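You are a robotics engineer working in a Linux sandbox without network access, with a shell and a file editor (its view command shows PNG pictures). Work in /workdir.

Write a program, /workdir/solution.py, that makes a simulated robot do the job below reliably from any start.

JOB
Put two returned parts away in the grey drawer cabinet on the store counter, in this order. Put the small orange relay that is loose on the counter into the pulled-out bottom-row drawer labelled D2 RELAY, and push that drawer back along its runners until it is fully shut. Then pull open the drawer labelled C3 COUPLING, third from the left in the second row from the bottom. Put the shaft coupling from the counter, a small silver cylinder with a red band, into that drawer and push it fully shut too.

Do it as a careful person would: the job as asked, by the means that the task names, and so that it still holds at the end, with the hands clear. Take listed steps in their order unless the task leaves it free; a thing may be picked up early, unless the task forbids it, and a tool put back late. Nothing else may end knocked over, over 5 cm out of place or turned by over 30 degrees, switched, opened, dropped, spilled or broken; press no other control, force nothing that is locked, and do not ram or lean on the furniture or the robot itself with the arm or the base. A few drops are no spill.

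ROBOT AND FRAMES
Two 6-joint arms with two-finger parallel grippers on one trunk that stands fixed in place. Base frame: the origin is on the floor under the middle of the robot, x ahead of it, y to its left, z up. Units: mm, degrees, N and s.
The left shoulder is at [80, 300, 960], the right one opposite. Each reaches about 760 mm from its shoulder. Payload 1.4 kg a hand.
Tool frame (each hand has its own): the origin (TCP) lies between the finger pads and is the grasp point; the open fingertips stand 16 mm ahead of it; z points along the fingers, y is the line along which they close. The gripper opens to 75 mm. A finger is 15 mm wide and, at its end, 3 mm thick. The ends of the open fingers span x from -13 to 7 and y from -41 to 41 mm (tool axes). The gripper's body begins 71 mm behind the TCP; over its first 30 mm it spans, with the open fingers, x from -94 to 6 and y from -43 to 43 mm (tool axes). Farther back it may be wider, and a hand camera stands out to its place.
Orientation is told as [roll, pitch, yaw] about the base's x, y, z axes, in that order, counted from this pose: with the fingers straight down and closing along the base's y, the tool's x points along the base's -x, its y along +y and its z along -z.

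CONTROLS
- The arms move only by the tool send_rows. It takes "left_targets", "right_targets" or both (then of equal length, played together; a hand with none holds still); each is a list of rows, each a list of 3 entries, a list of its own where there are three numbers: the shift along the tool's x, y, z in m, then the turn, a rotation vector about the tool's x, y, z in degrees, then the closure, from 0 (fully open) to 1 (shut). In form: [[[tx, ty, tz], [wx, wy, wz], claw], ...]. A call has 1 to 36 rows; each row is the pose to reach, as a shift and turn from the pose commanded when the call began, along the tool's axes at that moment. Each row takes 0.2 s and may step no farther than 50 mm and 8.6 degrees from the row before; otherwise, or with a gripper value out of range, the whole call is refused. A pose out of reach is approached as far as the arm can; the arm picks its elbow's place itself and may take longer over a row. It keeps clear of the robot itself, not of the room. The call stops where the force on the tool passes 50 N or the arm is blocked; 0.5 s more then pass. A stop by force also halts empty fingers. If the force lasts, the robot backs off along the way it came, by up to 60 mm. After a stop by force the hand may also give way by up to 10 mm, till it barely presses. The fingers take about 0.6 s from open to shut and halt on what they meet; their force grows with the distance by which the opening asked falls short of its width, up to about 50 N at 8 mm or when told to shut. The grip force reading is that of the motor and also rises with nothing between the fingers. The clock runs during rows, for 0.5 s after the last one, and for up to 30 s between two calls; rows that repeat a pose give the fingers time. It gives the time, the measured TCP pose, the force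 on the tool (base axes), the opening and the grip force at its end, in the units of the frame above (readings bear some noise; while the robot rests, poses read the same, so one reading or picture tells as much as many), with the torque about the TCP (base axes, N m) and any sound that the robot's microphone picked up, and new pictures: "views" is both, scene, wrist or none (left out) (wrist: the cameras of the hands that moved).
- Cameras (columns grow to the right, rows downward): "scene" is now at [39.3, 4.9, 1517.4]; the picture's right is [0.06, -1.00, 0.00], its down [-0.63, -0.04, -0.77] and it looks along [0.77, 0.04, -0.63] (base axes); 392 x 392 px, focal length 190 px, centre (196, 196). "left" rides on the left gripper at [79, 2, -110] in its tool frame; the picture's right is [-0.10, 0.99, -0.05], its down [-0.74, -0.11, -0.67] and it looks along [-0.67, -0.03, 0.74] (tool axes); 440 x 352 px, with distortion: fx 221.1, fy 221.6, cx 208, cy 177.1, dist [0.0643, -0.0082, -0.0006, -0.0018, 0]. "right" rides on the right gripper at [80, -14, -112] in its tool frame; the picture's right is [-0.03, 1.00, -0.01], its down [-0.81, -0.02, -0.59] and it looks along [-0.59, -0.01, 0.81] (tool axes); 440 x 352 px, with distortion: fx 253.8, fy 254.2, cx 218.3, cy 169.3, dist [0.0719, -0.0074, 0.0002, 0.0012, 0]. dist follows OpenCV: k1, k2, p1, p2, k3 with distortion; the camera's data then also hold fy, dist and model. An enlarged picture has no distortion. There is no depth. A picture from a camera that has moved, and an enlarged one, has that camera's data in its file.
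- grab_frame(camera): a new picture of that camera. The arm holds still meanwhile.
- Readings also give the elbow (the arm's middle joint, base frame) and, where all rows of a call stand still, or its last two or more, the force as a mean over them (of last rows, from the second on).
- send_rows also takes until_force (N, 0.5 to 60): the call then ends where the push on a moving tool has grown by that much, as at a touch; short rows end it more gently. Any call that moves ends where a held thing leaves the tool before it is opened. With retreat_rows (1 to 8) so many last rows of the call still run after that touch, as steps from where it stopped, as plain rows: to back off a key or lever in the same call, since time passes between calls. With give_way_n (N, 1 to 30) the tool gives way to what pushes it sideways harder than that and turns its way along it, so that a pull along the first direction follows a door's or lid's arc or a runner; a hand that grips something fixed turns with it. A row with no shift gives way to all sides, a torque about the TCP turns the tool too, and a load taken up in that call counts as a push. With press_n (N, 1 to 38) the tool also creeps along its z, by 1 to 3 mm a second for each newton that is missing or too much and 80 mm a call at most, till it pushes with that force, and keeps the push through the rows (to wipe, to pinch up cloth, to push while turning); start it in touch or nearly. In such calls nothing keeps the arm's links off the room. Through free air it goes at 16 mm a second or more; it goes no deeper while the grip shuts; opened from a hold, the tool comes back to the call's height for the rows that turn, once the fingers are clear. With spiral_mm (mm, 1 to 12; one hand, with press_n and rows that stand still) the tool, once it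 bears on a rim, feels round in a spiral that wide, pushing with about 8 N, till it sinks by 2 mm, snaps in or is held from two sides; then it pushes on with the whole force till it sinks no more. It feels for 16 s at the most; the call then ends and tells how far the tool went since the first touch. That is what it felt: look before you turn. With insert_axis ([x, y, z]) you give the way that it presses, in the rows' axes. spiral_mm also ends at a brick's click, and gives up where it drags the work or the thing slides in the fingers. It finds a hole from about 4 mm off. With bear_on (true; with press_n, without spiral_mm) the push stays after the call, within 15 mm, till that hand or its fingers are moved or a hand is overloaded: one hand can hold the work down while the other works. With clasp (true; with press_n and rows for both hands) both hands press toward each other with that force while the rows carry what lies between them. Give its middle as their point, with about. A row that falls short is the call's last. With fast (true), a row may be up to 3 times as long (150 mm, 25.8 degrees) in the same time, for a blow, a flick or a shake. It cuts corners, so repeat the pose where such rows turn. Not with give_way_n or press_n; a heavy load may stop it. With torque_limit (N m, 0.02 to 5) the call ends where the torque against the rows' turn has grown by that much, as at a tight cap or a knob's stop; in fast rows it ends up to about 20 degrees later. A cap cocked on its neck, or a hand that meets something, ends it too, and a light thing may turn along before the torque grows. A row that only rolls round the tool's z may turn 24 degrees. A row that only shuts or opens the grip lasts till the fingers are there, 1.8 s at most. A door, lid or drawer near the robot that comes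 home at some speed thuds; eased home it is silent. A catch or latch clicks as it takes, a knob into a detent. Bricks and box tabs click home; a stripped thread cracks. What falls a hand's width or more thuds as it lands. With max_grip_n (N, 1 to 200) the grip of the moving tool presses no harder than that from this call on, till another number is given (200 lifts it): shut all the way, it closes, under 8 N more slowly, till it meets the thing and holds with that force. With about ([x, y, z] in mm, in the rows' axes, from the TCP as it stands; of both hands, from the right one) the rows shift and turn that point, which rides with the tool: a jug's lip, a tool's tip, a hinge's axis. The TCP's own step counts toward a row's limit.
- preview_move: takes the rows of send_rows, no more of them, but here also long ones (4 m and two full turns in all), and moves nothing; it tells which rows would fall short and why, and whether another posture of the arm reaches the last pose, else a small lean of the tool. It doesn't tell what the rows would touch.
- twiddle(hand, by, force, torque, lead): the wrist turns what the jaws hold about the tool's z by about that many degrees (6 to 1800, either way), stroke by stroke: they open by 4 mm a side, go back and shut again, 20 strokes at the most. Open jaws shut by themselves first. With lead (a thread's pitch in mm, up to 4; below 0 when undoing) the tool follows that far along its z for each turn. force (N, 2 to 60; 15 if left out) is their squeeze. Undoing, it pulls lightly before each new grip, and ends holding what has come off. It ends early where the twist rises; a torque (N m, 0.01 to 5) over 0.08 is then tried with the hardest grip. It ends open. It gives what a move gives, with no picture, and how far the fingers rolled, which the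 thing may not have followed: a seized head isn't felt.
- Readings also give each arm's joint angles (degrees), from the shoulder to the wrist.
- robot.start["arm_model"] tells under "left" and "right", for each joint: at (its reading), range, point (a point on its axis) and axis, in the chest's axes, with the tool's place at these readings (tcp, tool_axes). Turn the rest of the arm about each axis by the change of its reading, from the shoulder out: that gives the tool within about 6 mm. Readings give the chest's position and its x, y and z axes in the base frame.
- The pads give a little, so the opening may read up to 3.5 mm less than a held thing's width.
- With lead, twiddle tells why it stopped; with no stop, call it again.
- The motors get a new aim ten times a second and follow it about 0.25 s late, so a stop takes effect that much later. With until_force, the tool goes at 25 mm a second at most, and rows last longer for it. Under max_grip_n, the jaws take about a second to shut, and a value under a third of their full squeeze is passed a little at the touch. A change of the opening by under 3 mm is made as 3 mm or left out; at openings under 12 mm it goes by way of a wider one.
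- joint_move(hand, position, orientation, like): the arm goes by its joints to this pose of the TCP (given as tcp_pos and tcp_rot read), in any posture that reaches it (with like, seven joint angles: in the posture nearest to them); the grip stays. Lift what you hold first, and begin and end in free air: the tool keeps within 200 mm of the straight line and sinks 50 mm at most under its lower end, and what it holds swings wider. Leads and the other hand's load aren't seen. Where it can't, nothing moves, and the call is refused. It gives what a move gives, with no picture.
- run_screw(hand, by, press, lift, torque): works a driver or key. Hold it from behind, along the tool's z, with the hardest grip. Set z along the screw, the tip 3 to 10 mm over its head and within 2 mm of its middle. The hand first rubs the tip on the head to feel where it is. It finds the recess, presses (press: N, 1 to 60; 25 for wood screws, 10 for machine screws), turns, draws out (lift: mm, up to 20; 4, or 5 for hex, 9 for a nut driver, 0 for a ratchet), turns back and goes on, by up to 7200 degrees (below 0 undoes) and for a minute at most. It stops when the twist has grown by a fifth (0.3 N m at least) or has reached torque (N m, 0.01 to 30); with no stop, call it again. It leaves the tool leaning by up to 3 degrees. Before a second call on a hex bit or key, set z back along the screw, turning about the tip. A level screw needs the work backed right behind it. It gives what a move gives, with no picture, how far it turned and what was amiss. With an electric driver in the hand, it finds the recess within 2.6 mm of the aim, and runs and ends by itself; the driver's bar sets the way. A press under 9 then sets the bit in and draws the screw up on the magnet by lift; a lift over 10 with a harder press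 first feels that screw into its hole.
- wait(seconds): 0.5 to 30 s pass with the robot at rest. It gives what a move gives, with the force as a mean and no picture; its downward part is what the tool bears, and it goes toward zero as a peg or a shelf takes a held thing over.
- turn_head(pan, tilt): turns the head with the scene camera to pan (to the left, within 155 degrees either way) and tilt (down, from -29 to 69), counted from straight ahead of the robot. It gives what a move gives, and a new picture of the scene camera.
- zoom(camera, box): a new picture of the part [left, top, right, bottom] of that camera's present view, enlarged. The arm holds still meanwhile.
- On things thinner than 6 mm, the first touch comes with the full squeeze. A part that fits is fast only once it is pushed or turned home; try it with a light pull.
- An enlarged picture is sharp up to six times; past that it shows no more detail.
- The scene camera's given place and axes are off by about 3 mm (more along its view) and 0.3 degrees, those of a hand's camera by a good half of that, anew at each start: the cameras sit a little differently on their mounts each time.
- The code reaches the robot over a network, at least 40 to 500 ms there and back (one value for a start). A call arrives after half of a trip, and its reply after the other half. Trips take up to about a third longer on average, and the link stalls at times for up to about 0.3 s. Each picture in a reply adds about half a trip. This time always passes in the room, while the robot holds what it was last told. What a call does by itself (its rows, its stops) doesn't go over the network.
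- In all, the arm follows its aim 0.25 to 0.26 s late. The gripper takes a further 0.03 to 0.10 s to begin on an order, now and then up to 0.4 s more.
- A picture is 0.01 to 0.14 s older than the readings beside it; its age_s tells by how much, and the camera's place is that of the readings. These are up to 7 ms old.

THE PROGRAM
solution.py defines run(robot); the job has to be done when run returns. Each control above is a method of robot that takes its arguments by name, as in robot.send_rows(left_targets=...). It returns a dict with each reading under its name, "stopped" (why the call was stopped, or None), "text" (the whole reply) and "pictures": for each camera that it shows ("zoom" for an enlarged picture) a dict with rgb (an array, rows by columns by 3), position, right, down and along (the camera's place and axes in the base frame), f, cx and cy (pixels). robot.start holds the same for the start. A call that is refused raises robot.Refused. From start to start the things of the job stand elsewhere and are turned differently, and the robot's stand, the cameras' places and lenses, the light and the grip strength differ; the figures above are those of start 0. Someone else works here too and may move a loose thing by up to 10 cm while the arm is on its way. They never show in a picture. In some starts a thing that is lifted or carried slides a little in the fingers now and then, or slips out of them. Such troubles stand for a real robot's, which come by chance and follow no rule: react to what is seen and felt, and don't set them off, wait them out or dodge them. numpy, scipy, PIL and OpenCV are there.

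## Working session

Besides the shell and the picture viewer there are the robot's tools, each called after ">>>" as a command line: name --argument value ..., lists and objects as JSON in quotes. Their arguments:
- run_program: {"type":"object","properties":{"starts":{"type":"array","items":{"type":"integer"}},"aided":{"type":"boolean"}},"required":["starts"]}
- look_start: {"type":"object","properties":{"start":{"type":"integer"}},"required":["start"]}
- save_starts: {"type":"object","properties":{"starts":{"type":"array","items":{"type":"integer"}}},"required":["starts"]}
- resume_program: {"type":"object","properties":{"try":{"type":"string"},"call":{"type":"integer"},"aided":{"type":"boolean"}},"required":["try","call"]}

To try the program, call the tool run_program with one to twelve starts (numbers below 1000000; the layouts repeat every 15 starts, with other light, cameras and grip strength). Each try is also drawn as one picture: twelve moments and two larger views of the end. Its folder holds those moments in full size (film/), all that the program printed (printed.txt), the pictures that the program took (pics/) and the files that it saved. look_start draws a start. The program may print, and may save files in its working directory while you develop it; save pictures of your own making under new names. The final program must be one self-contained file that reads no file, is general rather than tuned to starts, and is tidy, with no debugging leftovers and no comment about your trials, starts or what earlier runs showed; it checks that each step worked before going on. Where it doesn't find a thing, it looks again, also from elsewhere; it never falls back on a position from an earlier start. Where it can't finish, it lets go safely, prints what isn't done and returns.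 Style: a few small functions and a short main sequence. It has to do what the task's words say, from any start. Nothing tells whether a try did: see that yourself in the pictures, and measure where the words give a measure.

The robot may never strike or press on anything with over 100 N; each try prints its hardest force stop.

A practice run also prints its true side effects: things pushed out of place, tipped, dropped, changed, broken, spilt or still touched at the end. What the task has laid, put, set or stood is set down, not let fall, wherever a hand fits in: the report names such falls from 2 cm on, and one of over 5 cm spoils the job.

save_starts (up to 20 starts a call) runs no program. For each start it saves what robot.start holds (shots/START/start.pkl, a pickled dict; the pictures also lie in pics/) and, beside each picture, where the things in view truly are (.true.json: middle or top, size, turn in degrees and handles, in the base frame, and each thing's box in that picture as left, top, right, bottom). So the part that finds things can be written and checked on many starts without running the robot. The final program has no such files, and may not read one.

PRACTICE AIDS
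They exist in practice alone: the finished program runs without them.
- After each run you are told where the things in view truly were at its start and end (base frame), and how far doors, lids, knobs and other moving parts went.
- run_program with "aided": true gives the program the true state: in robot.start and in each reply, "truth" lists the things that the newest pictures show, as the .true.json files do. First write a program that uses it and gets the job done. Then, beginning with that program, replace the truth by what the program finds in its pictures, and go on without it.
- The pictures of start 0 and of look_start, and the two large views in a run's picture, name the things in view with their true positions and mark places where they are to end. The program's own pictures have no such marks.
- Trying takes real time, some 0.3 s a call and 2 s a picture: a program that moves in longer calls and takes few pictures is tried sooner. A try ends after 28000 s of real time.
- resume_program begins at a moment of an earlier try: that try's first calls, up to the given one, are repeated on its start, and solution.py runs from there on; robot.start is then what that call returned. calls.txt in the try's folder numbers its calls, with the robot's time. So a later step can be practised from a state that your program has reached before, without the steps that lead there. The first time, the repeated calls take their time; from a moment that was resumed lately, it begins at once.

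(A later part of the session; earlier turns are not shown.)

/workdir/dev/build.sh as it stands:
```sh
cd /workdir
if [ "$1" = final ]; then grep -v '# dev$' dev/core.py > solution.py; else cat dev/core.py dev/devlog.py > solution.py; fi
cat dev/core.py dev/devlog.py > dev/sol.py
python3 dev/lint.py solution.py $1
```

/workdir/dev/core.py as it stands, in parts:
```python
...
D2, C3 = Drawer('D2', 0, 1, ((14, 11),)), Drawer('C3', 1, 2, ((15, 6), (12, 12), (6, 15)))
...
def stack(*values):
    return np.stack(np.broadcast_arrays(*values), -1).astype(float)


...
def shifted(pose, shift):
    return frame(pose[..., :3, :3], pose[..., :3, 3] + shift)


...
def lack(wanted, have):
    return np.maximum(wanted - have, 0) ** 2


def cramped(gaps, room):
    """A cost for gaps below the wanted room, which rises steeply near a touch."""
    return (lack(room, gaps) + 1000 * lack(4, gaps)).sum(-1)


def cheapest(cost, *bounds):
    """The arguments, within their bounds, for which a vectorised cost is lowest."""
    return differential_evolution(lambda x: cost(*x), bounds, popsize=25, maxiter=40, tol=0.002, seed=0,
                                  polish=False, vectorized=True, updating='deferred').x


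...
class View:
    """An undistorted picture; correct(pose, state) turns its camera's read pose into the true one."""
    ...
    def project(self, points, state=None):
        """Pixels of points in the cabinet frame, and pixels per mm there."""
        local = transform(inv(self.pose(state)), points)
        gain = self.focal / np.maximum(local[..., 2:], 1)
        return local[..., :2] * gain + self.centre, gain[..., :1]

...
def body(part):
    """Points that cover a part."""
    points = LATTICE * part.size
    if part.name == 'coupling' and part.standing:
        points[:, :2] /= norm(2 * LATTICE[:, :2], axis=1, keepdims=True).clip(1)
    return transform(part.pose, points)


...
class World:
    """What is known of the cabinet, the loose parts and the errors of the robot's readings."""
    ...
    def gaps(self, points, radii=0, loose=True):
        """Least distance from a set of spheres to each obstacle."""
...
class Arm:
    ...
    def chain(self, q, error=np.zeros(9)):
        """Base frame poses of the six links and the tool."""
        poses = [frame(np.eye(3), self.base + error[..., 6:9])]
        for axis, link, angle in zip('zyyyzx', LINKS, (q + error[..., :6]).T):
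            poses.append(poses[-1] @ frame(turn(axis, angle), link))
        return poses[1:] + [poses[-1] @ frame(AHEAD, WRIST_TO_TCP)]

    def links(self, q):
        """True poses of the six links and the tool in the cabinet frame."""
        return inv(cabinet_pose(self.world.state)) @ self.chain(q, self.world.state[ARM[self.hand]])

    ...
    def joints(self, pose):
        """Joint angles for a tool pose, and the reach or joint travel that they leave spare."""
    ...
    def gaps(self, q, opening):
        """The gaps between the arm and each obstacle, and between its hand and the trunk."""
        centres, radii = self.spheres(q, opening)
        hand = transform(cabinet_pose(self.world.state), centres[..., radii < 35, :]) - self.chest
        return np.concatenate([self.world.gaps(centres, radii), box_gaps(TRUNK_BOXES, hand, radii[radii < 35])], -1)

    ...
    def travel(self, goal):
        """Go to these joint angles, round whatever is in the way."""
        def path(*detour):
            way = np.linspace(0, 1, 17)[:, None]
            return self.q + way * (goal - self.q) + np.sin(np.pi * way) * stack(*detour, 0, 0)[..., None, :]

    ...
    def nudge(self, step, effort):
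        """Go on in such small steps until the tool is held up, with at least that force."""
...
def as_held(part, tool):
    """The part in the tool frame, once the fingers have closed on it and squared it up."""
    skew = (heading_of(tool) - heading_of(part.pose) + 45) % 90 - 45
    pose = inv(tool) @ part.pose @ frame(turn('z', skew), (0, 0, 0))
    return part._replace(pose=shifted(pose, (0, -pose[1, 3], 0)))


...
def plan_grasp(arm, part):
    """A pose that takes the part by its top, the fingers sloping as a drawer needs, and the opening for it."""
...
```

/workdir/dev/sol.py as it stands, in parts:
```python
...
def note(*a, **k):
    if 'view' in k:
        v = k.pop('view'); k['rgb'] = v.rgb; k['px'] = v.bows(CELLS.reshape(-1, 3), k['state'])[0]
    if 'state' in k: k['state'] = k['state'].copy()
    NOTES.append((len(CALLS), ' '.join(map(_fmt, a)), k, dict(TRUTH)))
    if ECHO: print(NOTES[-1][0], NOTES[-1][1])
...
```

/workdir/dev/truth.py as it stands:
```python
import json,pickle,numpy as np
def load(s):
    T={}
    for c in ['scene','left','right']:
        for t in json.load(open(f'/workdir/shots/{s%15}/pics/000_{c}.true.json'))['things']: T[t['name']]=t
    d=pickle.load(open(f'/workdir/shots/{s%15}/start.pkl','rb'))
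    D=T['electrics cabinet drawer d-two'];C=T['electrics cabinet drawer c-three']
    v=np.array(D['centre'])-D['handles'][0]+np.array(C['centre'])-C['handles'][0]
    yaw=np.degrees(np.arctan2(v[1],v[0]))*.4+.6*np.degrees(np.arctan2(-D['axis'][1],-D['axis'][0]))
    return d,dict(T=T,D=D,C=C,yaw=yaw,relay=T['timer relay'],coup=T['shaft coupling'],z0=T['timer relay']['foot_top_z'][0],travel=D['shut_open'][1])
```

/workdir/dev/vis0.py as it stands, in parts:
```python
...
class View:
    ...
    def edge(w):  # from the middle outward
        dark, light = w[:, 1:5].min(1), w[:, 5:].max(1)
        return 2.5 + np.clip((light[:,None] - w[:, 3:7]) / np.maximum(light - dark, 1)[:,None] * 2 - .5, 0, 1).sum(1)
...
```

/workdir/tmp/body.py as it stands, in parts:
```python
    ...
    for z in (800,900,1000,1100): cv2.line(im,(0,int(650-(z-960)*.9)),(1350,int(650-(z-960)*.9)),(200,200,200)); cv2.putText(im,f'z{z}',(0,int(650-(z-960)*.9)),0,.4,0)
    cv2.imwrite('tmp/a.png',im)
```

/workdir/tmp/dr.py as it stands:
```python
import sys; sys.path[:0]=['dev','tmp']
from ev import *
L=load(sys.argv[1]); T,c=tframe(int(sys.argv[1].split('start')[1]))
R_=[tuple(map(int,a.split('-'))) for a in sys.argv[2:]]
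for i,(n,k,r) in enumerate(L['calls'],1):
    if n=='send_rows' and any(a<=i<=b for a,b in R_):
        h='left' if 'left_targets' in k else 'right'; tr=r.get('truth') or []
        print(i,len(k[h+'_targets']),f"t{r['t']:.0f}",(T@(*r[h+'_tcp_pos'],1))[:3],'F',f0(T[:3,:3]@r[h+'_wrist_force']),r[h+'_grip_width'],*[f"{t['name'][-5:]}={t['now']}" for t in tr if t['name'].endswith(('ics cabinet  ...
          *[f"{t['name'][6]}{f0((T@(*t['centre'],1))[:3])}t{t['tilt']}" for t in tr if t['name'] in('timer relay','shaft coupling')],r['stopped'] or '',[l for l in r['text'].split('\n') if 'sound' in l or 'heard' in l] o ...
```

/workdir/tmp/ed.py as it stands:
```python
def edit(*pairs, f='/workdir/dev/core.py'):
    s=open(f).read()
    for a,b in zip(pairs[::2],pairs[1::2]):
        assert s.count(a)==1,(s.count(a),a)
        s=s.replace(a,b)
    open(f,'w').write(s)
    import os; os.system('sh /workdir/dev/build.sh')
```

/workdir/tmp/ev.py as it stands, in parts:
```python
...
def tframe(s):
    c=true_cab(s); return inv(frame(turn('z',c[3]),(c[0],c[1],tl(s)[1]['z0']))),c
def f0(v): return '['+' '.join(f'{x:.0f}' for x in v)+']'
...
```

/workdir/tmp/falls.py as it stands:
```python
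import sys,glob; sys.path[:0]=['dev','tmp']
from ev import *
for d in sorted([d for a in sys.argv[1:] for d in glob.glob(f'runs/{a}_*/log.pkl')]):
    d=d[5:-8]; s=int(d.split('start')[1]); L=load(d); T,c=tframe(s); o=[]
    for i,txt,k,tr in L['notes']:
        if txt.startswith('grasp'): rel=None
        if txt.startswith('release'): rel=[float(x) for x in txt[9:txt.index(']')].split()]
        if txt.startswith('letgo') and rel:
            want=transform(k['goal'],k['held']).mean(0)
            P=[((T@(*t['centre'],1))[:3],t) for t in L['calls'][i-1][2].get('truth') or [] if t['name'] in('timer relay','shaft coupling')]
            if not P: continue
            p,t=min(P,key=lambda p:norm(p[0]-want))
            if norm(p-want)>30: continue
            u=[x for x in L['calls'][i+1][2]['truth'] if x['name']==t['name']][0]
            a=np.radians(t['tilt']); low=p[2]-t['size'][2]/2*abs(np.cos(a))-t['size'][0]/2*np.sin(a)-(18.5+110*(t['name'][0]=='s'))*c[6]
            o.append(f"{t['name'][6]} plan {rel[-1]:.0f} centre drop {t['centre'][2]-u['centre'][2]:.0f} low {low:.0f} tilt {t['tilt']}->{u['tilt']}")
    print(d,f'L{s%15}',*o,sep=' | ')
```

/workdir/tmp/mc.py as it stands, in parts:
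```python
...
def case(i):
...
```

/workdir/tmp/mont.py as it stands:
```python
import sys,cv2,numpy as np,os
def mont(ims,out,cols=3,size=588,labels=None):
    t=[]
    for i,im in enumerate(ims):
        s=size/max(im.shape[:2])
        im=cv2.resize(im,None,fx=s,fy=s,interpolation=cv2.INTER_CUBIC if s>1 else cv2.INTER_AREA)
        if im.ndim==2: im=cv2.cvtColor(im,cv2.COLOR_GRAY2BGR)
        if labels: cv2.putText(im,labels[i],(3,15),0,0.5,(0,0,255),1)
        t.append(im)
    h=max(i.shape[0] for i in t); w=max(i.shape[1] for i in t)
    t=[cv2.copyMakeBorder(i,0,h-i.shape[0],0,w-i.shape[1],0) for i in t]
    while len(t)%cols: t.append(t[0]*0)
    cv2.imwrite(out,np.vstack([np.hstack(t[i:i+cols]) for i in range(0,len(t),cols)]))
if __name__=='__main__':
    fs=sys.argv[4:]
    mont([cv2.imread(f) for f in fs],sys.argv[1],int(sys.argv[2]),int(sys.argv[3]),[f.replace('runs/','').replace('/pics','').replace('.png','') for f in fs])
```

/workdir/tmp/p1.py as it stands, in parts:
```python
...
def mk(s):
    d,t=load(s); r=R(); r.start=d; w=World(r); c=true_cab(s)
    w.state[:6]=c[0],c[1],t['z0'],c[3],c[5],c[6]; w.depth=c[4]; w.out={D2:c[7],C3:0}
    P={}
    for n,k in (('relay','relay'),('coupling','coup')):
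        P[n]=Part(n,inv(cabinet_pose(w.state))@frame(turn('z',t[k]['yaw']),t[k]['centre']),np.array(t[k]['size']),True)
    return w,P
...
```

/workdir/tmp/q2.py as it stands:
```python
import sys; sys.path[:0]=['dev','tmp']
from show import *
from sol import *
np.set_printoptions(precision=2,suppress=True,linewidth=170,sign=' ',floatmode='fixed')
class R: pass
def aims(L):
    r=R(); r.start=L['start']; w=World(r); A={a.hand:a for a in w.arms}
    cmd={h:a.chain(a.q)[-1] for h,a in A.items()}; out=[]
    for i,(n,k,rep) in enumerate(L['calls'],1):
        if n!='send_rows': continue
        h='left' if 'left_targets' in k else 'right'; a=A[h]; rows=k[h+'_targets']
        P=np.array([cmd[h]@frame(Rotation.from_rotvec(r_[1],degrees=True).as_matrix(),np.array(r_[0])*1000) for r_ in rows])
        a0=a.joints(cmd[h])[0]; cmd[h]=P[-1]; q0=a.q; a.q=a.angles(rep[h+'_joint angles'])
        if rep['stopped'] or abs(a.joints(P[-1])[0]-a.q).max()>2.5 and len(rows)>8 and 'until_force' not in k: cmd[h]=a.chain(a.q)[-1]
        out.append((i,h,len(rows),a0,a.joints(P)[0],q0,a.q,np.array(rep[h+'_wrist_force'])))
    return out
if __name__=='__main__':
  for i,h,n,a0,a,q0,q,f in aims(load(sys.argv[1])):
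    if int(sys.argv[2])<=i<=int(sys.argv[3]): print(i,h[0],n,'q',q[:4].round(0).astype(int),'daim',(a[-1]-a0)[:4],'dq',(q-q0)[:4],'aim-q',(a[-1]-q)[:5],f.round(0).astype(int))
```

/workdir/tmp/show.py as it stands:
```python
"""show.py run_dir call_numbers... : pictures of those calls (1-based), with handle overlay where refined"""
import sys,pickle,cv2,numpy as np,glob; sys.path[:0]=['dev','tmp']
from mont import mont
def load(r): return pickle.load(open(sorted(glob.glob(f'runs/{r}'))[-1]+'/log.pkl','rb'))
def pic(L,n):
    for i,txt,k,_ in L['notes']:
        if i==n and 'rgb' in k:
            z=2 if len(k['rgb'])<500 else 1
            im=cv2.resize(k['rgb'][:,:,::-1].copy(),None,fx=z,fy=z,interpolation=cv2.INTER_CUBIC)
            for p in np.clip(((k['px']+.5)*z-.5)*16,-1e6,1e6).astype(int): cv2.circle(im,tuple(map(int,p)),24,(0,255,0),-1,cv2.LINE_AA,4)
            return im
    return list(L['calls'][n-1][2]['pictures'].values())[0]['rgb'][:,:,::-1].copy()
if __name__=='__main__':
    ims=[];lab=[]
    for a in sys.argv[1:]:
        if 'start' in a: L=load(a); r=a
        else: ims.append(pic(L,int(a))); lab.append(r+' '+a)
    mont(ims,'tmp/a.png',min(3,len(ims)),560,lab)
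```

```bash
cd /workdir && export OMP_NUM_THREADS=1; grep -v "refine\|look\|^[0-9]* move\|nudge" runs/020_start139/notes.txt | grep "^[0-9]" | cut -c1-190 | sed -n 1,40p; python3 tmp/dr.py 020_start139 30-64 | cut -c1-170
```

```text
2 travel left [30.0 -30.0 15.0 55.0 0.0 0.0] [0.0 0.1 0.0 -0.1 0.0 0.0] [119.3 117.5 115.8 114.4 113.0 111.8 110.8 109.9 109.2]
3 travel right [-30.0 -30.0 15.0 55.0 0.0 0.0] [-0.0 -0.1 -0.0 -0.1 0.0 0.0] [119.2 117.5 115.9 114.5 113.1 112.0 110.9 109.9 109.2]
14 grid 55 14.85
20 out D2 142.02 0.65
20 travel right [25.5 19.6 -36.5 63.8 -14.6 15.1] [-0.1 0.1 -0.0 -0.0 0.0 0.0] [85.4 88.4 90.7 92.3 93.2 93.4 93.0 91.8 90.0]
22 lost [2.0 5.5 3.5 2.0] [-12.0 -4.4 -5.0 -1.5 -0.4 0.0 0.0 2.0 0.0 11.5 7.6 5.0]
22 travel right [14.0 33.2 -39.6 52.2 -0.4 3.0] [-0.0 -0.0 0.2 0.0 0.0 0.0] [95.4 94.8 94.2 93.5 92.7 91.9 91.0 90.1 89.1]
24 travel right [-30.0 -30.0 15.0 55.0 0.0 0.0] [-0.1 -0.0 -0.0 0.1 0.0 0.0] [89.5 93.5 96.5 98.4 99.2 98.8 97.3 94.8 91.1]
26 out D2 143.05 0.67
30 part 2.19 relay [-344.6 -72.0 18.9] 80.56 [28.6 21.8 37.8] True
30 part 0.72 coupling [-327.5 -132.4 18.7] 110.00 [32.1 33.5 37.4] True
31 travel right [7.4 13.3 4.3 57.7 46.2 -66.5] [-0.0 0.0 -0.1 0.1 0.0 0.0] [91.1 93.7 95.8 97.5 98.6 99.1 99.1 74.7 54.9]
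34 sight [-67.9 -17.7 38.1]
34 sight [-0.702 3.9 -2.1]
34 grasp [-3.0 0.1 -0.7] [-344.6 -72.0 30.8] [0.1 0.729 -0.7] [14.2 18.2 16.3 34.6 44.0 -57.5]
37 gripped 0.00
40 SETBACK the fingers did not close on the relay
40 travel right [-30.0 -30.0 15.0 55.0 0.0 0.0] [-0.1 0.0 0.0 -0.1 0.0 0.0] [47.4 69.2 97.8 99.1 98.6 97.5 95.9 93.8 91.1]
42 out D2 143.05 0.68
46 part 3.82 relay [-383.4 -148.4 19.1] 85.04 [28.5 21.4 38.2] True
46 part 0.44 coupling [-327.3 -132.5 18.7] 70.00 [32.1 33.7 37.4] True
47 travel right [31.5 -26.0 46.6 22.9 -25.3 24.1] [0.0 0.1 -0.1 0.1 0.0 0.0] [90.9 91.2 91.5 86.2 80.9 74.8 68.1 66.8 69.5]
50 sight [0.2 8.4 1.207]
50 grasp [0.0 0.0 0.0] [-383.4 -148.4 31.2] [0.790 -0.1 -0.6] [25.5 -9.3 53.8 -2.7 -21.2 19.9]
53 gripped 28.30
55 TROUBLE t: 105.5
55 SETBACK stopped in row 8 (right hand): the held thing left the tool; the commanded pose is now the measured one
55 travel right [-30.0 -30.0 15.0 55.0 0.0 0.0] [0.0 -0.1 0.0 -0.0 0.0 0.0] [66.7 67.1 67.8 73.8 79.8 85.3 91.2 93.3 93.0]
57 SETBACK the relay slipped out of the fingers
58 out D2 143.34 0.67
62 part 118.65 relay [-328.3 -132.8 6.9] 65.66 [27.7 7.3 13.8] False
62 part 0.78 coupling [-328.0 -133.0 18.7] 160.00 [32.2 33.3 37.4] True
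71 part 119.14 relay [-328.6 -132.5 6.8] 66.96 [28.3 6.9 13.5] False
71 part 0.78 coupling [-328.3 -132.7 18.7] 70.00 [32.2 33.6 37.4] True
71 travel right [3.9 23.9 -31.4 84.0 4.7 -14.7] [0.1 -0.0 -0.0 -0.0 0.0 0.0] [93.0 96.1 98.5 100.1 100.9 100.8 99.9 98.2 95.7]
73 part 96.69 relay [-324.4 -131.8 7.1] 151.10 [34.9 9.3 14.2] False
73 travel right [36.0 35.5 -39.7 84.0 -10.3 43.6] [-0.0 -0.0 0.1 0.0 0.0 0.0] [96.2 95.5 94.8 94.1 93.4 92.6 91.7 90.9 90.0]
75 part 106.07 relay [-325.3 -134.8 6.1] 48.55 [34.3 9.5 12.1] False
75 travel right [4.3 40.9 -48.2 84.0 5.1 -17.1] [-0.1 0.0 -0.1 0.0 0.0 0.0] [90.2 89.8 89.4 84.3 79.0 79.8 82.2 87.3 86.8]
77 part 103.28 relay [-326.2 -134.6 7.3] 156.95 [36.9 9.7 14.7] False
31 2 t49 [-488.5 -385.1  246.0] F [-0 -0 1] 70.1 d-two=143.7 three=0.0 r[-346 -73 19]t0 c[-329 -133 20]t0  
32 26 t58 [-351.7 -118.5  107.2] F [-4 -1 -1] 70.1 d-two=143.7 three=0.0 r[-346 -73 19]t0 c[-329 -133 20]t0  
33 2 t59 [-349.6 -118.5   99.7] F [1 -0 2] 70.1 d-two=143.7 three=0.0 r[-346 -73 19]t0 c[-329 -133 20]t0  
35 9 t62 [-348.7  -85.3   62.9] F [-0 -2 2] 70.1 d-two=143.7 three=0.0 r[-385 -149 19]t0 c[-329 -133 20]t0  
36 6 t64 [-347.2  -74.0   31.9] F [4 -2 2] 70.1 d-two=143.7 three=0.0 r[-385 -149 19]t0 c[-329 -133 20]t0  
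37 2 t67 [-348.4  -74.1   29.5] F [-2 -1 -0] 0.0 d-two=143.7 three=0.0 r[-385 -149 19]t0 c[-329 -133 20]t0  
38 2 t68 [-348.4  -74.0   29.5] F [-2 -0 0] 70.4 d-two=143.7 three=0.0 r[-385 -149 19]t0 c[-329 -133 20]t0  
39 8 t70 [-347.0  -87.3   65.0] F [1 0 -4] 70.4 d-two=143.7 three=0.0 r[-385 -149 19]t0 c[-329 -133 20]t0  
40 8 t73 [-348.3 -120.2  100.3] F [0 1 -3] 70.4 d-two=143.7 three=0.0 r[-385 -149 19]t0 c[-329 -133 20]t0  
41 26 t83 [-488.2 -386.2  247.5] F [2 0 3] 70.4 d-two=143.7 three=0.0 r[-385 -149 19]t0 c[-329 -133 20]t0  
47 2 t86 [-488.2 -386.2  247.5] F [0 -0 2] 70.4 d-two=143.7 three=0.0 r[-385 -149 19]t0 c[-329 -133 20]t0  
48 12 t93 [-428.0 -146.4  101.4] F [0 -1 2] 70.4 d-two=143.7 three=0.0 r[-385 -149 19]t0 c[-329 -133 20]t0  
49 2 t94 [-426.7 -147.2   92.9] F [-1 1 3] 70.4 d-two=143.7 three=0.0 r[-385 -149 19]t0 c[-329 -133 20]t0  
51 8 t97 [-391.8 -150.7   57.5] F [-1 1 2] 70.4 d-two=143.7 three=0.0 r[-385 -149 19]t0 c[-329 -133 20]t0  
52 5 t99 [-379.0 -151.7   29.9] F [1 1 3] 70.4 d-two=143.7 three=0.0 r[-385 -149 19]t0 c[-329 -133 20]t0  
53 2 t101 [-380.1 -151.7   26.9] F [-1 1 0] 28.3 d-two=143.7 three=0.0 r[-385 -150 19]t0 c[-329 -133 20]t0  
54 7 t103 [-393.6 -149.4   55.1] F [1 -2 -3] 28.3 d-two=143.7 three=0.0 r[-399 -149 47]t1 c[-329 -133 20]t0  
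55 8 t106 [-428.0 -147.0   93.3] F [2 -0 -1] 22.6 d-two=143.7 three=0.0 r[-691 -271 -756]t119 c[-329 -133 20]t0 stopped in row 8 (right hand): the held thing left the too
56 17 t114 [-489.1 -385.7  246.5] F [-1 0 -2] 0.0 d-two=143.7 three=0.0 r[-2416 83 -871]t90 c[-329 -133 20]t0  ['heard: thud, thud, thud, thud']
57 2 t116 [-489.7 -385.7  247.5] F [-1 1 -3] 9.9 d-two=143.7 three=0.0 r[-2416 83 -871]t90 c[-329 -133 20]t0  
```

```bash
cd /workdir && export OMP_NUM_THREADS=1 && grep -n -B8 "TROUBLE" runs/020_start138/notes.txt | cut -c1-150; python3 tmp/falls.py 020
```

```text
78-92 look
79-92 refine 23 23 0.13 0.48 [-0.6 0.4 -0.5] [818.2 -151.9 783.4 -2.7 0.891 0.975]
80-94 move [-31.1 0.3 59.7] [0.6 -0.913 5.4] 1 [0.5 0.3 -0.813]
81-96 move [-6.4 0.0 55.5] [0.3 -0.1 4.3] 1 [0.4 -1.4 -1.035]
82-97 handle 7.40
83-98 move [-6.4 0.0 55.5] [1.233 -1.229 3.2] 0 [1.233 -1.229 3.2]
84-99 nudge [1.4 0.0 0.7] 19.09
85-100 nudge [1.9 0.4 0.4] 17.03
86:101 TROUBLE t: 195.9
--
89-left_wrist_force: [-0.4, -0.3, 0.2]
90-left_moment: [-0.03, -0.01, 0.01]
91-left_grip_width: 74.9
92-left_gripper_force: 0.0
93-left_joint angles: [-30.5, -30.4, 0.0, 105.1, 55.2, 90.2, 0.3]
94-left_elbow: [-38.0, 242.2, 1188.0]
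95-right_
96-101 nudge [2.2 0.2 0.4] 11.52
97:102 TROUBLE t: 197.0
--
100-left_wrist_force: [-0.2, 0.0, 0.3]
101-left_moment: [0.0, 0.01, 0.01]
102-left_grip_width: 74.9
103-left_gripper_force: 0.2
104-left_joint angles: [-30.4, -30.4, 0.0, 105.1, 55.2, 90.2, 0.3]
105-left_elbow: [-38.1, 243.1, 1188.1]
106-right_tcp_
107-102 nudge [0.1 -0.3 -0.0] 13.37
108:103 TROUBLE t: 198.1
--
111-left_wrist_force: [0.1, 0.3, 0.0]
112-left_moment: [-0.01, 0.01, -0.02]
113-left_grip_width: 74.9
114-left_gripper_force: 0.2
115-left_joint angles: [-30.4, -30.4, 0.0, 105.1, 55.2, 90.2, 0.3]
116-left_elbow: [-38.0, 242.1, 1188.0]
117-right_tc
118-103 nudge [0.2 0.1 -1.4] 8.88
119:104 TROUBLE t: 199.4
--
122-left_wrist_force: [-0.2, 0.1, 0.8]
123-left_moment: [0.02, -0.01, -0.01]
124-left_grip_width: 74.9
125-left_gripper_force: 0.1
126-left_joint angles: [-30.4, -30.4, 0.0, 105.1, 55.2, 90.2, 0.3]
127-left_elbow: [-38.0, 242.1, 1188.0]
128-right_t
129-104 nudge [0.4 -0.2 1.3] 1.17
130:105 TROUBLE t: 200.5
--
133-left_wrist_force: [0.7, 0.9, 0.7]
134-left_moment: [0.01, -0.03, -0.03]
135-left_grip_width: 74.9
136-left_gripper_force: 0.1
137-left_joint angles: [-30.4, -30.4, 0.0, 105.1, 55.2, 90.2, 0.3]
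138-left_elbow: [-38.0, 242.1, 1188.0]
139-right_tc
140-105 nudge [0.7 0.2 0.2] 18.68
141:106 TROUBLE t: 201.6
020_start131 | L11 | r plan 14 centre drop 12 low 9 tilt 20->0 | c plan 40 centre drop 43 low 37 tilt 38->0
020_start135 | L0 | r plan 10 centre drop 12 low 9 tilt 15->0 | c plan 13 centre drop 16 low 13 tilt 20->0
020_start137 | L2 | r plan 18 centre drop 20 low 20 tilt 5->0 | c plan 24 centre drop 27 low 23 tilt 22->0
020_start138 | L3 | r plan 32 centre drop 31 low 27 tilt 32->0 | c plan 26 centre drop 29 low 25 tilt 29->0
020_start139 | L4
020_start140 | L5 | r plan 20 centre drop 20 low 19 tilt 3->0 | c plan 20 centre drop 21 low 18 tilt 9->0
020_start141 | L6 | r plan 10 centre drop 11 low 8 tilt 14->0 | c plan 14 centre drop 17 low 14 tilt 18->0
020_start142 | L7 | r plan 18 centre drop 20 low 19 tilt 7->0 | c plan 25 centre drop 27 low 23 tilt 23->0
020_start146 | L11 | r plan 21 centre drop 13 low 12 tilt 7->0 | c plan 37 centre drop 41 low 34 tilt 41->0
020_start148 | L13 | r plan 17 centre drop 20 low 18 tilt 17->0 | c plan 18 centre drop 16 low 17 tilt 1->0
```

```bash
cd /workdir && export OMP_NUM_THREADS=1 && python3 - <<'E'
import sys; sys.path[:0]=['dev','tmp']
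from p1 import *
from mont import mont
ims=[]
for s in (4,7,9,13,6,3):
    w,P=mk(s); v=View(w,w.scene,lambda r,x:r); z=4
    im=cv2.resize(v.rgb[:,:,::-1].copy(),None,fx=z,fy=z,interpolation=cv2.INTER_CUBIC)
    pts=[]
    for x in (-300,-350,-400,-450,-500):
        for y in (-300,-150,0,100):
            p=((v.project(np.array([[x,y,0.]]))[0][0]+.5)*z).astype(int); cv2.circle(im,tuple(map(int,p)),3,(0,0,255),-1); pts.append(p)
        cv2.putText(im,str(x),(int(p[0])-45,int(p[1])+4),0,.45,(0,0,255))
    c=np.mean(pts,0).astype(int); ims.append(im[max(c[1]-280,0):c[1]+280,max(c[0]-280,0):c[0]+280])
mont(ims,'tmp/a.png',3,420,['L4','L7','L9','L13','L6','L3'])
E
python3 tmp/dr.py 020_start138 97-112 | cut -c1-230
```

```text
97 2 t191 [-9.6 -5.3 71.3] F [-5 -0 2] 7.4 d-two=1.4 three=0.0 r[148 -43 36]t0 c[-247 -142 16]t0  
98 5 t193 [-10.5  -2.3  72.2] F [8 2 -3] 7.4 d-two=1.6 three=0.0 r[148 -43 36]t0 c[-247 -142 16]t0  
99 1 t194 [-9.0 -2.8 72.6] F [-18 -4 5] 7.4 d-two=0.8 three=0.0 r[149 -43 36]t0 c[-247 -142 16]t0  
100 1 t195 [-6.6 -3.3 73.2] F [-16 -4 4] 7.4 d-two=-0.0 three=0.0 r[150 -43 36]t0 c[-247 -142 16]t0  
101 1 t196 [-4.2 -4.5 73.4] F [-11 -3 3] 7.4 d-two=-0.0 three=0.0 r[150 -43 36]t0 c[-247 -142 16]t0 stopped in row 1 (right hand): the force on the tool passed its limit at 55 N (the readings are from after the stop); the commande
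102 1 t197 [-3.8 -5.3 73.0] F [-13 -2 3] 7.4 d-two=-0.0 three=0.0 r[150 -43 36]t0 c[-247 -142 16]t0 stopped in row 1 (right hand): the force on the tool changed by as much as was asked; the commanded pose now lies on the row's lin
103 1 t198 [-3.3 -4.7 73.4] F [-8 -2 2] 7.4 d-two=-0.0 three=0.0 r[150 -43 36]t0 c[-247 -142 16]t0 stopped in row 1 (right hand): the force on the tool changed by as much as was asked; the commanded pose now lies on the row's line
104 1 t199 [-3.0 -4.4 74.3] F [1 -0 -1] 7.4 d-two=-0.0 three=0.0 r[150 -43 36]t0 c[-247 -142 16]t0 stopped in row 1 (right hand): the force on the tool changed by as much as was asked; the commanded pose now lies on the row's line
105 1 t200 [-2.5 -5.4 73.8] F [-17 -4 6] 7.4 d-two=-0.0 three=0.0 r[150 -43 36]t0 c[-247 -142 16]t0 stopped in row 1 (right hand): the force on the tool changed by as much as was asked; the commanded pose now lies on the row's lin
106 1 t202 [-1.8 -6.3 74.1] F [-8 -1 1] 7.4 d-two=-0.0 three=0.0 r[150 -43 36]t0 c[-247 -142 16]t0 stopped in row 1 (right hand): the force on the tool changed by as much as was asked; the commanded pose now lies on the row's line
107 1 t202 [-0.7 -7.1 74.7] F [-23 -5 7] 7.4 d-two=-0.0 three=0.0 r[150 -43 36]t0 c[-247 -142 16]t0  
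108 1 t203 [-0.7 -6.7 75.0] F [-9 -3 2] 7.4 d-two=-0.0 three=0.0 r[150 -43 36]t0 c[-247 -142 16]t0  
109 2 t205 [-0.5 -6.3 75.5] F [-3 -1 0] 49.9 d-two=-0.0 three=0.0 r[150 -43 36]t0 c[-247 -142 16]t0  
110 9 t207 [-59.6  -0.0  84.0] F [6 2 -3] 49.9 d-two=-0.0 three=0.0 r[150 -43 36]t0 c[-247 -142 16]t0  
111 26 t217 [-517.8 -303.1  338.6] F [1 -1 1] 49.9 d-two=-0.0 three=0.0 r[150 -43 36]t0 c[-247 -142 16]t0  
```

View /workdir/tmp/a.png

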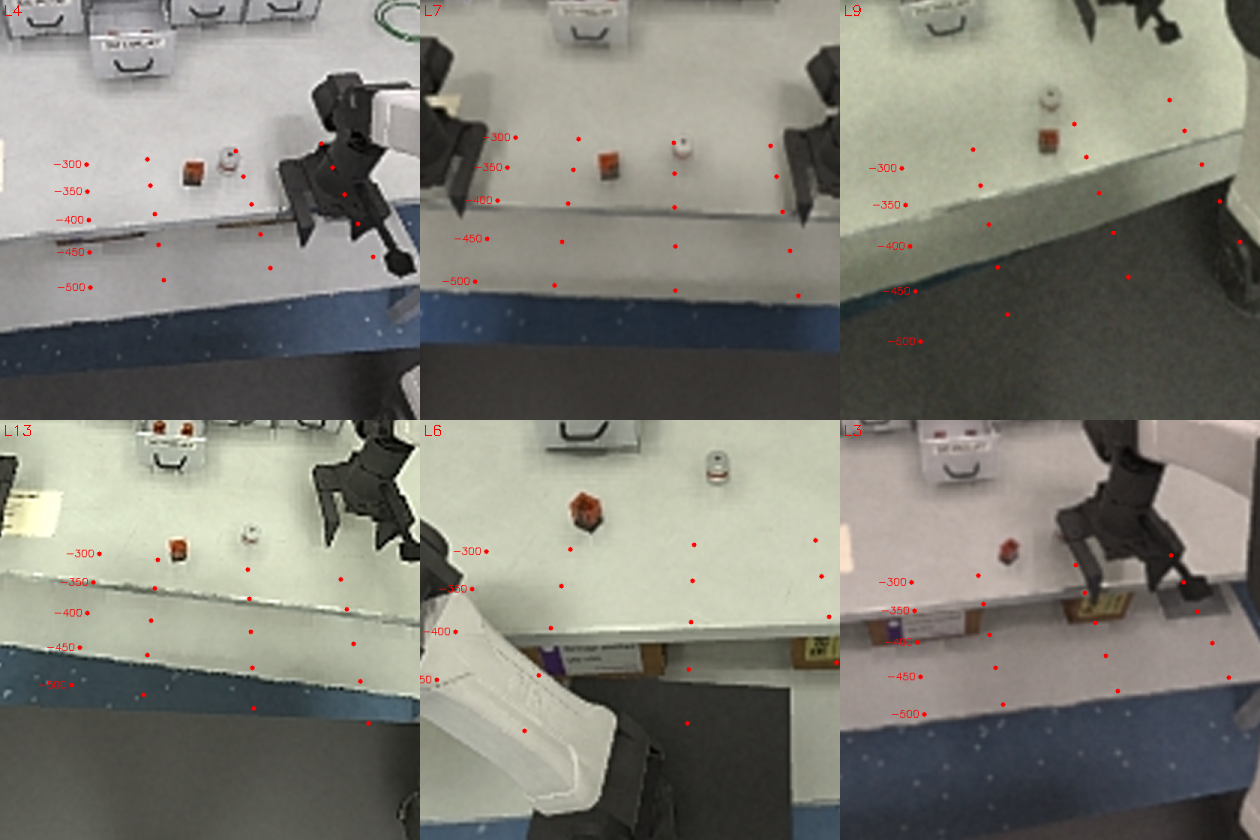

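```bash
cd /workdir && export OMP_NUM_THREADS=1 && for f in $(grep -l "left the tool\|slipped" runs/*/notes.txt); do d=$(basename $(dirname $f)); for n in $(grep "SETBACK.*\(left the tool\|slipped\)" $f | cut -d' ' -f1); do echo "== $d $n"; python3 tmp/dr.py $d $((n-2))-$((n+1)) | sed 's/d-two[^ ]* three[^ ]* //' | cut -c1-150; done; done 2>&1 | head -60; python3 - <<'E'
import sys; sys.path[:0]=['tmp','dev']
from show import *
L=load('020_start138')
for i in (101,102): print(L['calls'][i-1][2]['stopped'])
E
grep -h "passed its limit" -r runs/*/calls.txt | wc -l
```

```text
== 013_start7 63
61 2 t108 [-286.6 -117.7   32.4] F [-1 1 1] 23.2 r[-287 -118 19]t0 c[-319 -164 18]t0  
62 7 t110 [-288.4 -108.4   65.7] F [-0 -0 -0] 0.0 r[-290 -115 19]t0 c[-319 -164 18]t0 stopped in row 7 (left hand): the held thing left the tool; the 
63 2 t112 [-288.5 -108.5   65.7] F [-2 1 -1] 10.0 r[-290 -115 19]t0 c[-319 -164 18]t0  
64 27 t120 [-436.4  315.9  253.2] F [2 -1 2] 10.0 r[-290 -115 19]t0 c[-319 -164 18]t0  
== 020_start139 55
53 2 t101 [-380.1 -151.7   26.9] F [-1 1 0] 28.3 r[-385 -150 19]t0 c[-329 -133 20]t0  
54 7 t103 [-393.6 -149.4   55.1] F [1 -2 -3] 28.3 r[-399 -149 47]t1 c[-329 -133 20]t0  
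55 8 t106 [-428.0 -147.0   93.3] F [2 -0 -1] 22.6 r[-691 -271 -756]t119 c[-329 -133 20]t0 stopped in row 8 (right hand): the held thing left the tool;
56 17 t114 [-489.1 -385.7  246.5] F [-1 0 -2] 0.0 r[-2416 83 -871]t90 c[-329 -133 20]t0  ['heard: thud, thud, thud, thud']
== 020_start139 57
55 8 t106 [-428.0 -147.0   93.3] F [2 -0 -1] 22.6 r[-691 -271 -756]t119 c[-329 -133 20]t0 stopped in row 8 (right hand): the held thing left the tool;
56 17 t114 [-489.1 -385.7  246.5] F [-1 0 -2] 0.0 r[-2416 83 -871]t90 c[-329 -133 20]t0  ['heard: thud, thud, thud, thud']
57 2 t116 [-489.7 -385.7  247.5] F [-1 1 -3] 9.9 r[-2416 83 -871]t90 c[-329 -133 20]t0  
stopped in row 1 (right hand): the force on the tool passed its limit at 55 N (the readings are from after the stop); the commanded pose is now the measured one
stopped in row 1 (right hand): the force on the tool changed by as much as was asked; the commanded pose now lies on the row's line, as far along as the tool got
0
```

```bash
cd /workdir && export OMP_NUM_THREADS=1 && python3 - <<'E'
import sys,glob; sys.path[:0]=['dev','tmp']
from ev import *
for d in sorted(glob.glob('runs/020_*')):
    s=int(d.split('start')[1]); L=load(d[5:]); T,c=tframe(s); o=[]
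    r=R(); r.start=L['start']; A={a.hand:a for a in World(r).arms}
    for i,h,n,a0,a,q0,q,f in aims(L):
        rep=L['calls'][i-1][2]
        if n>14 and 15<rep[h+'_grip_width']<42 and rep[h+'_gripper_force']>20:
            P=(T@A[h].chain(a)[-1])[:,:3,3]
            if P[-1,0]-P[0,0]>60: o.append(' '.join(f0(p[[0,2]]) for p in P[np.linspace(0,n-1,7).astype(int)]))
    print(s,*o,sep='\n   ')
E
python3 - <<'E'
import sys; sys.path[:0]=['tmp']
from ed import edit
edit('''        if self.held and self.width < 10:
''','''        if self.held and (self.width < 10 or 'left the tool' in str(trouble)):
''',
'''tell the force on the tool at the end."""''','''tell the force on the tool at the end, endless after a stop."""''',
"        return norm(reply[self.hand + '_wrist_force'])","        return np.inf if trouble else norm(reply[self.hand + '_wrist_force'])",
"arm.nudge(2.5 * np.sign(stroke), effort)","arm.nudge((1.5 if effort else 2.5) * np.sign(stroke), effort)",
'''        """Go through these poses to the last, and come back the same way whatever happens there."""''',
'''        """Go through these poses to the last; whatever happens there, take the way back, which may be changed."""''',
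'''            yield
        finally:
            for pose in reversed(way_back):''','''            yield way_back
        finally:
            for pose in reversed(way_back):''',
"grasp[:3, 2]), grasp):","grasp[:3, 2]), grasp) as way_back:",
'''        arm.held = as_held(part, arm.pose)
''','''        arm.held = as_held(part, arm.pose)
        way_back[:] = [plan_lift(arm)]
''',
'''def plan_release(arm, drawer):''','''def plan_lift(arm):
    """A pose that lifts the held part clear, away from the counter's edge."""
    def cost(x, z):
        return abs(arm.pose[0, 3] + x + 230) + 10 + sum(
            arm.cost(shifted(arm.pose, share * stack(x, 0, z)), arm.width, 12 + 12 * share) for share in (0.3, 0.6, 1))

    x, z = cheapest(cost, (-50, 50), (30, 60))
    note('lift', x, z)  # dev
    return shifted(arm.pose, (x, 0, z))


def plan_release(arm, drawer):''')
E
```

```text
131
   [-309 90] [-286 126] [-242 240] [-197 375] [-103 312] [-61 198] [-51 153]
   [-215 93] [-222 134] [-244 254] [-285 418] [-157 394] [-72 308] [-45 274]
   [-53 295] [-50 289] [-42 269] [-27 258] [-6 242] [5 235] [11 230]
135
   [-314 101] [-296 129] [-267 189] [-208 246] [-130 229] [-83 195] [-68 180]
   [-243 99] [-239 129] [-238 215] [-234 298] [-148 335] [-94 308] [-69 288]
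137
   [-196 92] [-184 122] [-163 213] [-140 254] [-91 230] [-63 187] [-50 162]
   [-229 92] [-218 126] [-209 203] [-209 308] [-139 343] [-81 293] [-59 265]
138
   [-298 98] [-267 120] [-204 184] [-138 218] [-94 207] [-73 177] [-69 165]
   [-295 101] [-279 121] [-238 184] [-193 271] [-128 334] [-82 294] [-71 276]
   [-75 301] [-73 294] [-68 273] [-55 262] [-32 247] [-21 239] [-15 235]
139
140
   [-343 99] [-324 120] [-275 187] [-202 268] [-134 257] [-87 192] [-74 165]
   [-376 98] [-349 129] [-301 202] [-245 299] [-163 365] [-96 312] [-72 276]
   [-72 283] [-69 277] [-55 261] [-40 250] [-19 233] [-8 225] [-2 220]
141
   [-270 103] [-250 109] [-207 130] [-128 179] [-83 194] [-74 199] [-74 200]
   [-229 114] [-220 145] [-220 224] [-217 351] [-140 354] [-92 335] [-76 325]
   [-80 334] [-77 328] [-65 310] [-47 290] [-35 276] [-21 260] [-16 254]
142
   [-353 99] [-327 123] [-259 198] [-200 258] [-119 246] [-73 199] [-53 170]
   [-351 91] [-327 124] [-287 203] [-238 307] [-149 354] [-81 312] [-60 293]
146
   [-310 90] [-292 115] [-258 168] [-182 248] [-109 223] [-67 181] [-48 156]
   [-221 87] [-223 127] [-244 244] [-293 406] [-178 409] [-83 321] [-48 279]
148
   [-269 112] [-254 132] [-223 203] [-185 252] [-130 243] [-83 191] [-61 156]
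   [-290 98] [-275 121] [-239 192] [-200 296] [-132 355] [-83 290] [-70 263]
```

```bash
cd /workdir && export OMP_NUM_THREADS=1 && python3 - <<'E'
import sys; sys.path[:0]=['tmp']
from ed import edit
edit('''            crowding = cramped(self.gaps(q, self.width), 60 if self.held else 45) + 30 * limits
''','''            crowding = cramped(self.gaps(q, self.width), 45) + 30 * limits
            if self.held:  # carry it low, and away from the counter's edge
                x, _, z = self.links(q)[-1][:, :3, 3].T
                crowding += lack(-240, x) / 10 + (z / 10) ** 2
''')
E
cat > tmp/carry.py <<'E'
import sys; sys.path[:0]=['dev','tmp']
from mc import *
def one(i):
    if i<30:
        w,P=mk(i%15); n,dr=(('relay',D2),('coupling',C3))[i//15]; w,arm,dr,_=case(i); q=P[n]
    else: w,arm,dr,q=case(i)
    g,op=plan_grasp(arm,q)
    if not op: return f'{i} nograsp'
    arm.q=arm.aim=arm.joints(g)[0]; arm.held=as_held(q,g); arm.width=np.ptp(body(arm.held)[:,1])
    l=plan_lift(arm); gl=arm.gaps(arm.joints(shifted(g,np.linspace(.2,1,9)[:,None]*(l-g)[:3,3]))[0],arm.width).min(1)
    arm.q=arm.aim=arm.joints(l)[0]; goal=plan_release(arm,dr)[0][0]; R_=[]
    arm.follow=lambda r,s:R_.append(r); arm.travel(arm.joints(goal)[0]); r=R_[0]
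    d=np.array([np.interp(np.linspace(0,16,81),range(17),c) for c in r.T]).T; P=arm.links(d)[-1][:,:3,3]; G=arm.gaps(d,arm.width).min(1)
    return f'{i} L{i%15}{q.name[0]} {f0(g[:2,3])} lift{f0((l-g)[[0,2],3])} g{gl.min():.0f},{gl[-1]:.0f} '+''.join(f0(p[[0,2]]) for p in P[::20])+f' xmin{P[:,0].min():.0f} zmax{P[:,2].max():.0f} g{G.min():.0f},{G[10:-10].min():.0f}'
if __name__=='__main__':
    from multiprocessing import Pool
    print('\n'.join(Pool(2).map(one,eval(sys.argv[1]),1)))
E
time python3 tmp/carry.py '[0,2,3,4,6,9,11,14]+list(range(15,30))+list(range(75,86))'
```

```text
0 L0r [-281 -16] lift[50 58] g12,52 [-231 91][-172 107][-129 126][-89 149][-73 175] xmin-231 zmax175 g30,35
2 L2r [-202 -22] lift[-28 53] g11,54 [-230 81][-159 98][-107 120][-68 143][-64 161] xmin-230 zmax161 g35,35
3 L3r [-277 -50] lift[47 53] g11,54 [-230 81][-158 89][-102 112][-69 137][-68 160] xmin-230 zmax160 g35,35
4 L4r [-346 -73] lift[50 60] g11,38 [-296 92][-195 77][-128 87][-70 122][-67 175] xmin-296 zmax175 g28,38
6 L6r [-258 -20] lift[28 51] g11,39 [-230 85][-192 101][-160 123][-112 152][-78 190] xmin-230 zmax190 g29,34
9 L9r [-320 -104] lift[29 60] g12,27 [-291 89][-195 103][-117 121][-65 138][-56 151] xmin-291 zmax151 g26,31
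11 L11r [-270 -40] lift[40 52] g10,52 [-230 85][-175 77][-155 85][-98 119][-66 179] xmin-230 zmax179 g31,36
14 L14r [-259 -94] lift[29 58] g12,57 [-230 87][-188 75][-144 83][-82 115][-55 163] xmin-230 zmax163 g33,33
15 L0c [-196 -147] lift[-34 54] g11,46 [-230 85][-208 75][-200 100][-123 174][-73 286] xmin-230 zmax286 g15,39
16 L1c [-215 -146] lift[-15 54] g11,54 [-230 83][-188 74][-182 94][-101 162][-66 273] xmin-230 zmax273 g22,34
17 L2c [-189 -130] lift[-41 50] g11,51 [-230 77][-182 71][-179 93][-100 159][-64 268] xmin-230 zmax268 g19,33
18 L3c [-247 -142] lift[17 59] g11,58 [-230 85][-221 77][-215 96][-135 161][-68 266] xmin-230 zmax266 g5,42
19 L4c [-329 -133] lift[50 56] g11,56 [-279 89][-233 77][-210 95][-131 168][-67 292] xmin-279 zmax292 g9,41
20 L5c [-350 -136] lift[50 56] g11,56 [-300 89][-221 78][-186 91][-116 162][-77 282] xmin-300 zmax282 g21,35
21 L6c [-186 -183] lift[-44 56] g11,37 [-230 87][-239 76][-237 97][-149 180][-78 311] xmin-247 zmax311 g9,34
22 L7c [-319 -164] lift[50 56] g11,55 [-269 86][-196 79][-150 104][-84 178][-69 296] xmin-269 zmax296 g11,39
23 L8c [-264 -159] lift[34 52] g11,52 [-230 82][-191 74][-184 95][-101 164][-66 278] xmin-230 zmax278 g21,32
24 L9c [-259 -124] lift[29 54] g11,54 [-230 81][-210 73][-214 93][-133 153][-64 249] xmin-230 zmax249 g17,26
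25 L10c [-136 -110] lift[-50 30] g6,30 [-186 55][-154 82][-158 111][-85 174][-65 271] xmin-186 zmax271 g13,23
26 L11c [-185 -157] lift[-45 52] g10,41 [-230 81][-158 73][-136 93][-68 169][-69 293] xmin-230 zmax293 g18,24
27 nograsp
28 L13c [-243 -152] lift[13 56] g12,49 [-230 82][-162 84][-131 108][-77 167][-70 253] xmin-230 zmax253 g22,22
29 L14c [-308 -131] lift[50 56] g11,56 [-258 81][-207 70][-200 89][-114 156][-65 269] xmin-258 zmax269 g16,32
75 L0c [-192 -89] lift[-38 57] g11,45 [-230 88][-221 75][-227 100][-145 176][-73 286] xmin-233 zmax286 g14,35
76 L1c [-135 -205] lift[-50 42] g8,39 [-185 70][-169 73][-165 102][-90 170][-66 271] xmin-185 zmax271 g24,34
77 L2c [-134 -185] lift[-50 35] g7,34 [-184 62][-164 74][-162 108][-90 174][-64 269] xmin-184 zmax269 g25,34
78 L3c [-341 -122] lift[50 56] g11,56 [-291 83][-245 84][-220 105][-137 167][-68 266] xmin-291 zmax266 g5,40
79 L4c [-276 -124] lift[46 59] g12,58 [-230 89][-201 75][-194 93][-124 167][-67 289] xmin-230 zmax289 g6,41
80 L5c [-328 -182] lift[50 56] g11,56 [-278 88][-227 76][-199 90][-123 160][-77 281] xmin-278 zmax281 g17,37
81 L6c [-246 -177] lift[16 57] g11,36 [-230 89][-240 77][-240 98][-152 181][-78 312] xmin-249 zmax312 g9,34
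82 L7c [-248 -104] lift[18 60] g12,44 [-230 90][-184 74][-187 92][-105 167][-69 296] xmin-230 zmax296 g18,40
83 L8c [-296 -117] lift[50 58] g12,58 [-246 86][-199 73][-186 91][-112 160][-66 276] xmin-246 zmax276 g6,35
84 L9c [-221 -211] lift[-9 56] g11,47 [-230 82][-235 76][-228 96][-136 155][-64 248] xmin-240 zmax248 g18,28
85 nograsp
real	3m3.235s
user	5m56.588s
sys	0m6.951s
```

```bash
cd /workdir && export OMP_NUM_THREADS=1 && python3 - <<'E'
import sys; sys.path[:0]=['tmp']
from ed import edit
edit('''                crowding += lack(-240, x) / 10 + (z / 10) ** 2
''','''                crowding += (lack(-240, x) + lack(z, self.links(goal)[-1][2, 3])) / 10
''',
'''            way = np.linspace(0, 1, 17)[:, None]
            return self.q + way''','''            way = np.r_[0, 0.025, np.linspace(0.06, 0.94, 13), 0.975, 1][:, None]
            return self.q + way''',
'# carry it low, and away','# carry it no higher than needed, and away')
E
sed -i "s/; goal=plan_release(arm,dr)\[0\]\[0\]/; goal=plan_release(arm,dr)[0][0]/" tmp/carry.py; time python3 tmp/carry.py '[0,4,9,11,15,18,19,21,24,25,26,78,79,83]'
```

```text
0 L0r [-281 -16] lift[50 58] g12,52 [-231 91][-208 137][-171 184][-116 192][-73 175] xmin-231 zmax194 g30,39
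4 L4r [-346 -73] lift[50 60] g11,38 [-296 92][-214 108][-125 147][-76 171][-67 175] xmin-296 zmax175 g31,37
9 L9r [-320 -104] lift[29 60] g12,27 [-291 89][-219 122][-137 167][-82 171][-56 151] xmin-291 zmax175 g27,34
11 L11r [-270 -40] lift[40 52] g10,52 [-230 85][-201 136][-159 189][-106 196][-66 179] xmin-230 zmax199 g39,39
15 L0c [-196 -147] lift[-34 54] g11,46 [-230 85][-225 172][-210 267][-143 304][-73 286] xmin-230 zmax304 g24,38
18 L3c [-247 -142] lift[17 59] g11,58 [-230 85][-191 160][-154 246][-103 275][-68 266] xmin-230 zmax275 g33,38
19 L4c [-329 -133] lift[50 56] g11,56 [-279 89][-212 168][-158 260][-105 296][-67 292] xmin-279 zmax296 g35,40
21 L6c [-186 -183] lift[-44 56] g11,37 [-230 87][-232 178][-228 280][-159 324][-78 311] xmin-235 zmax324 g34,38
24 L9c [-259 -124] lift[29 54] g11,54 [-230 81][-179 158][-139 243][-91 263][-64 249] xmin-230 zmax264 g37,37
25 L10c [-136 -110] lift[-50 30] g6,30 [-186 55][-214 153][-229 261][-153 288][-65 271] xmin-233 zmax289 g30,30
26 L11c [-185 -157] lift[-45 52] g10,41 [-230 81][-222 178][-201 281][-135 310][-69 293] xmin-230 zmax310 g30,38
78 L3c [-341 -122] lift[50 56] g11,56 [-291 83][-216 160][-151 249][-99 277][-68 266] xmin-291 zmax277 g32,38
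79 L4c [-276 -124] lift[46 59] g12,58 [-230 89][-203 181][-174 281][-115 307][-67 289] xmin-230 zmax308 g36,41
83 L8c [-296 -117] lift[50 58] g12,58 [-246 86][-208 173][-170 271][-113 295][-66 276] xmin-246 zmax296 g38,40
real	1m26.551s
user	2m46.070s
sys	0m4.629s
```

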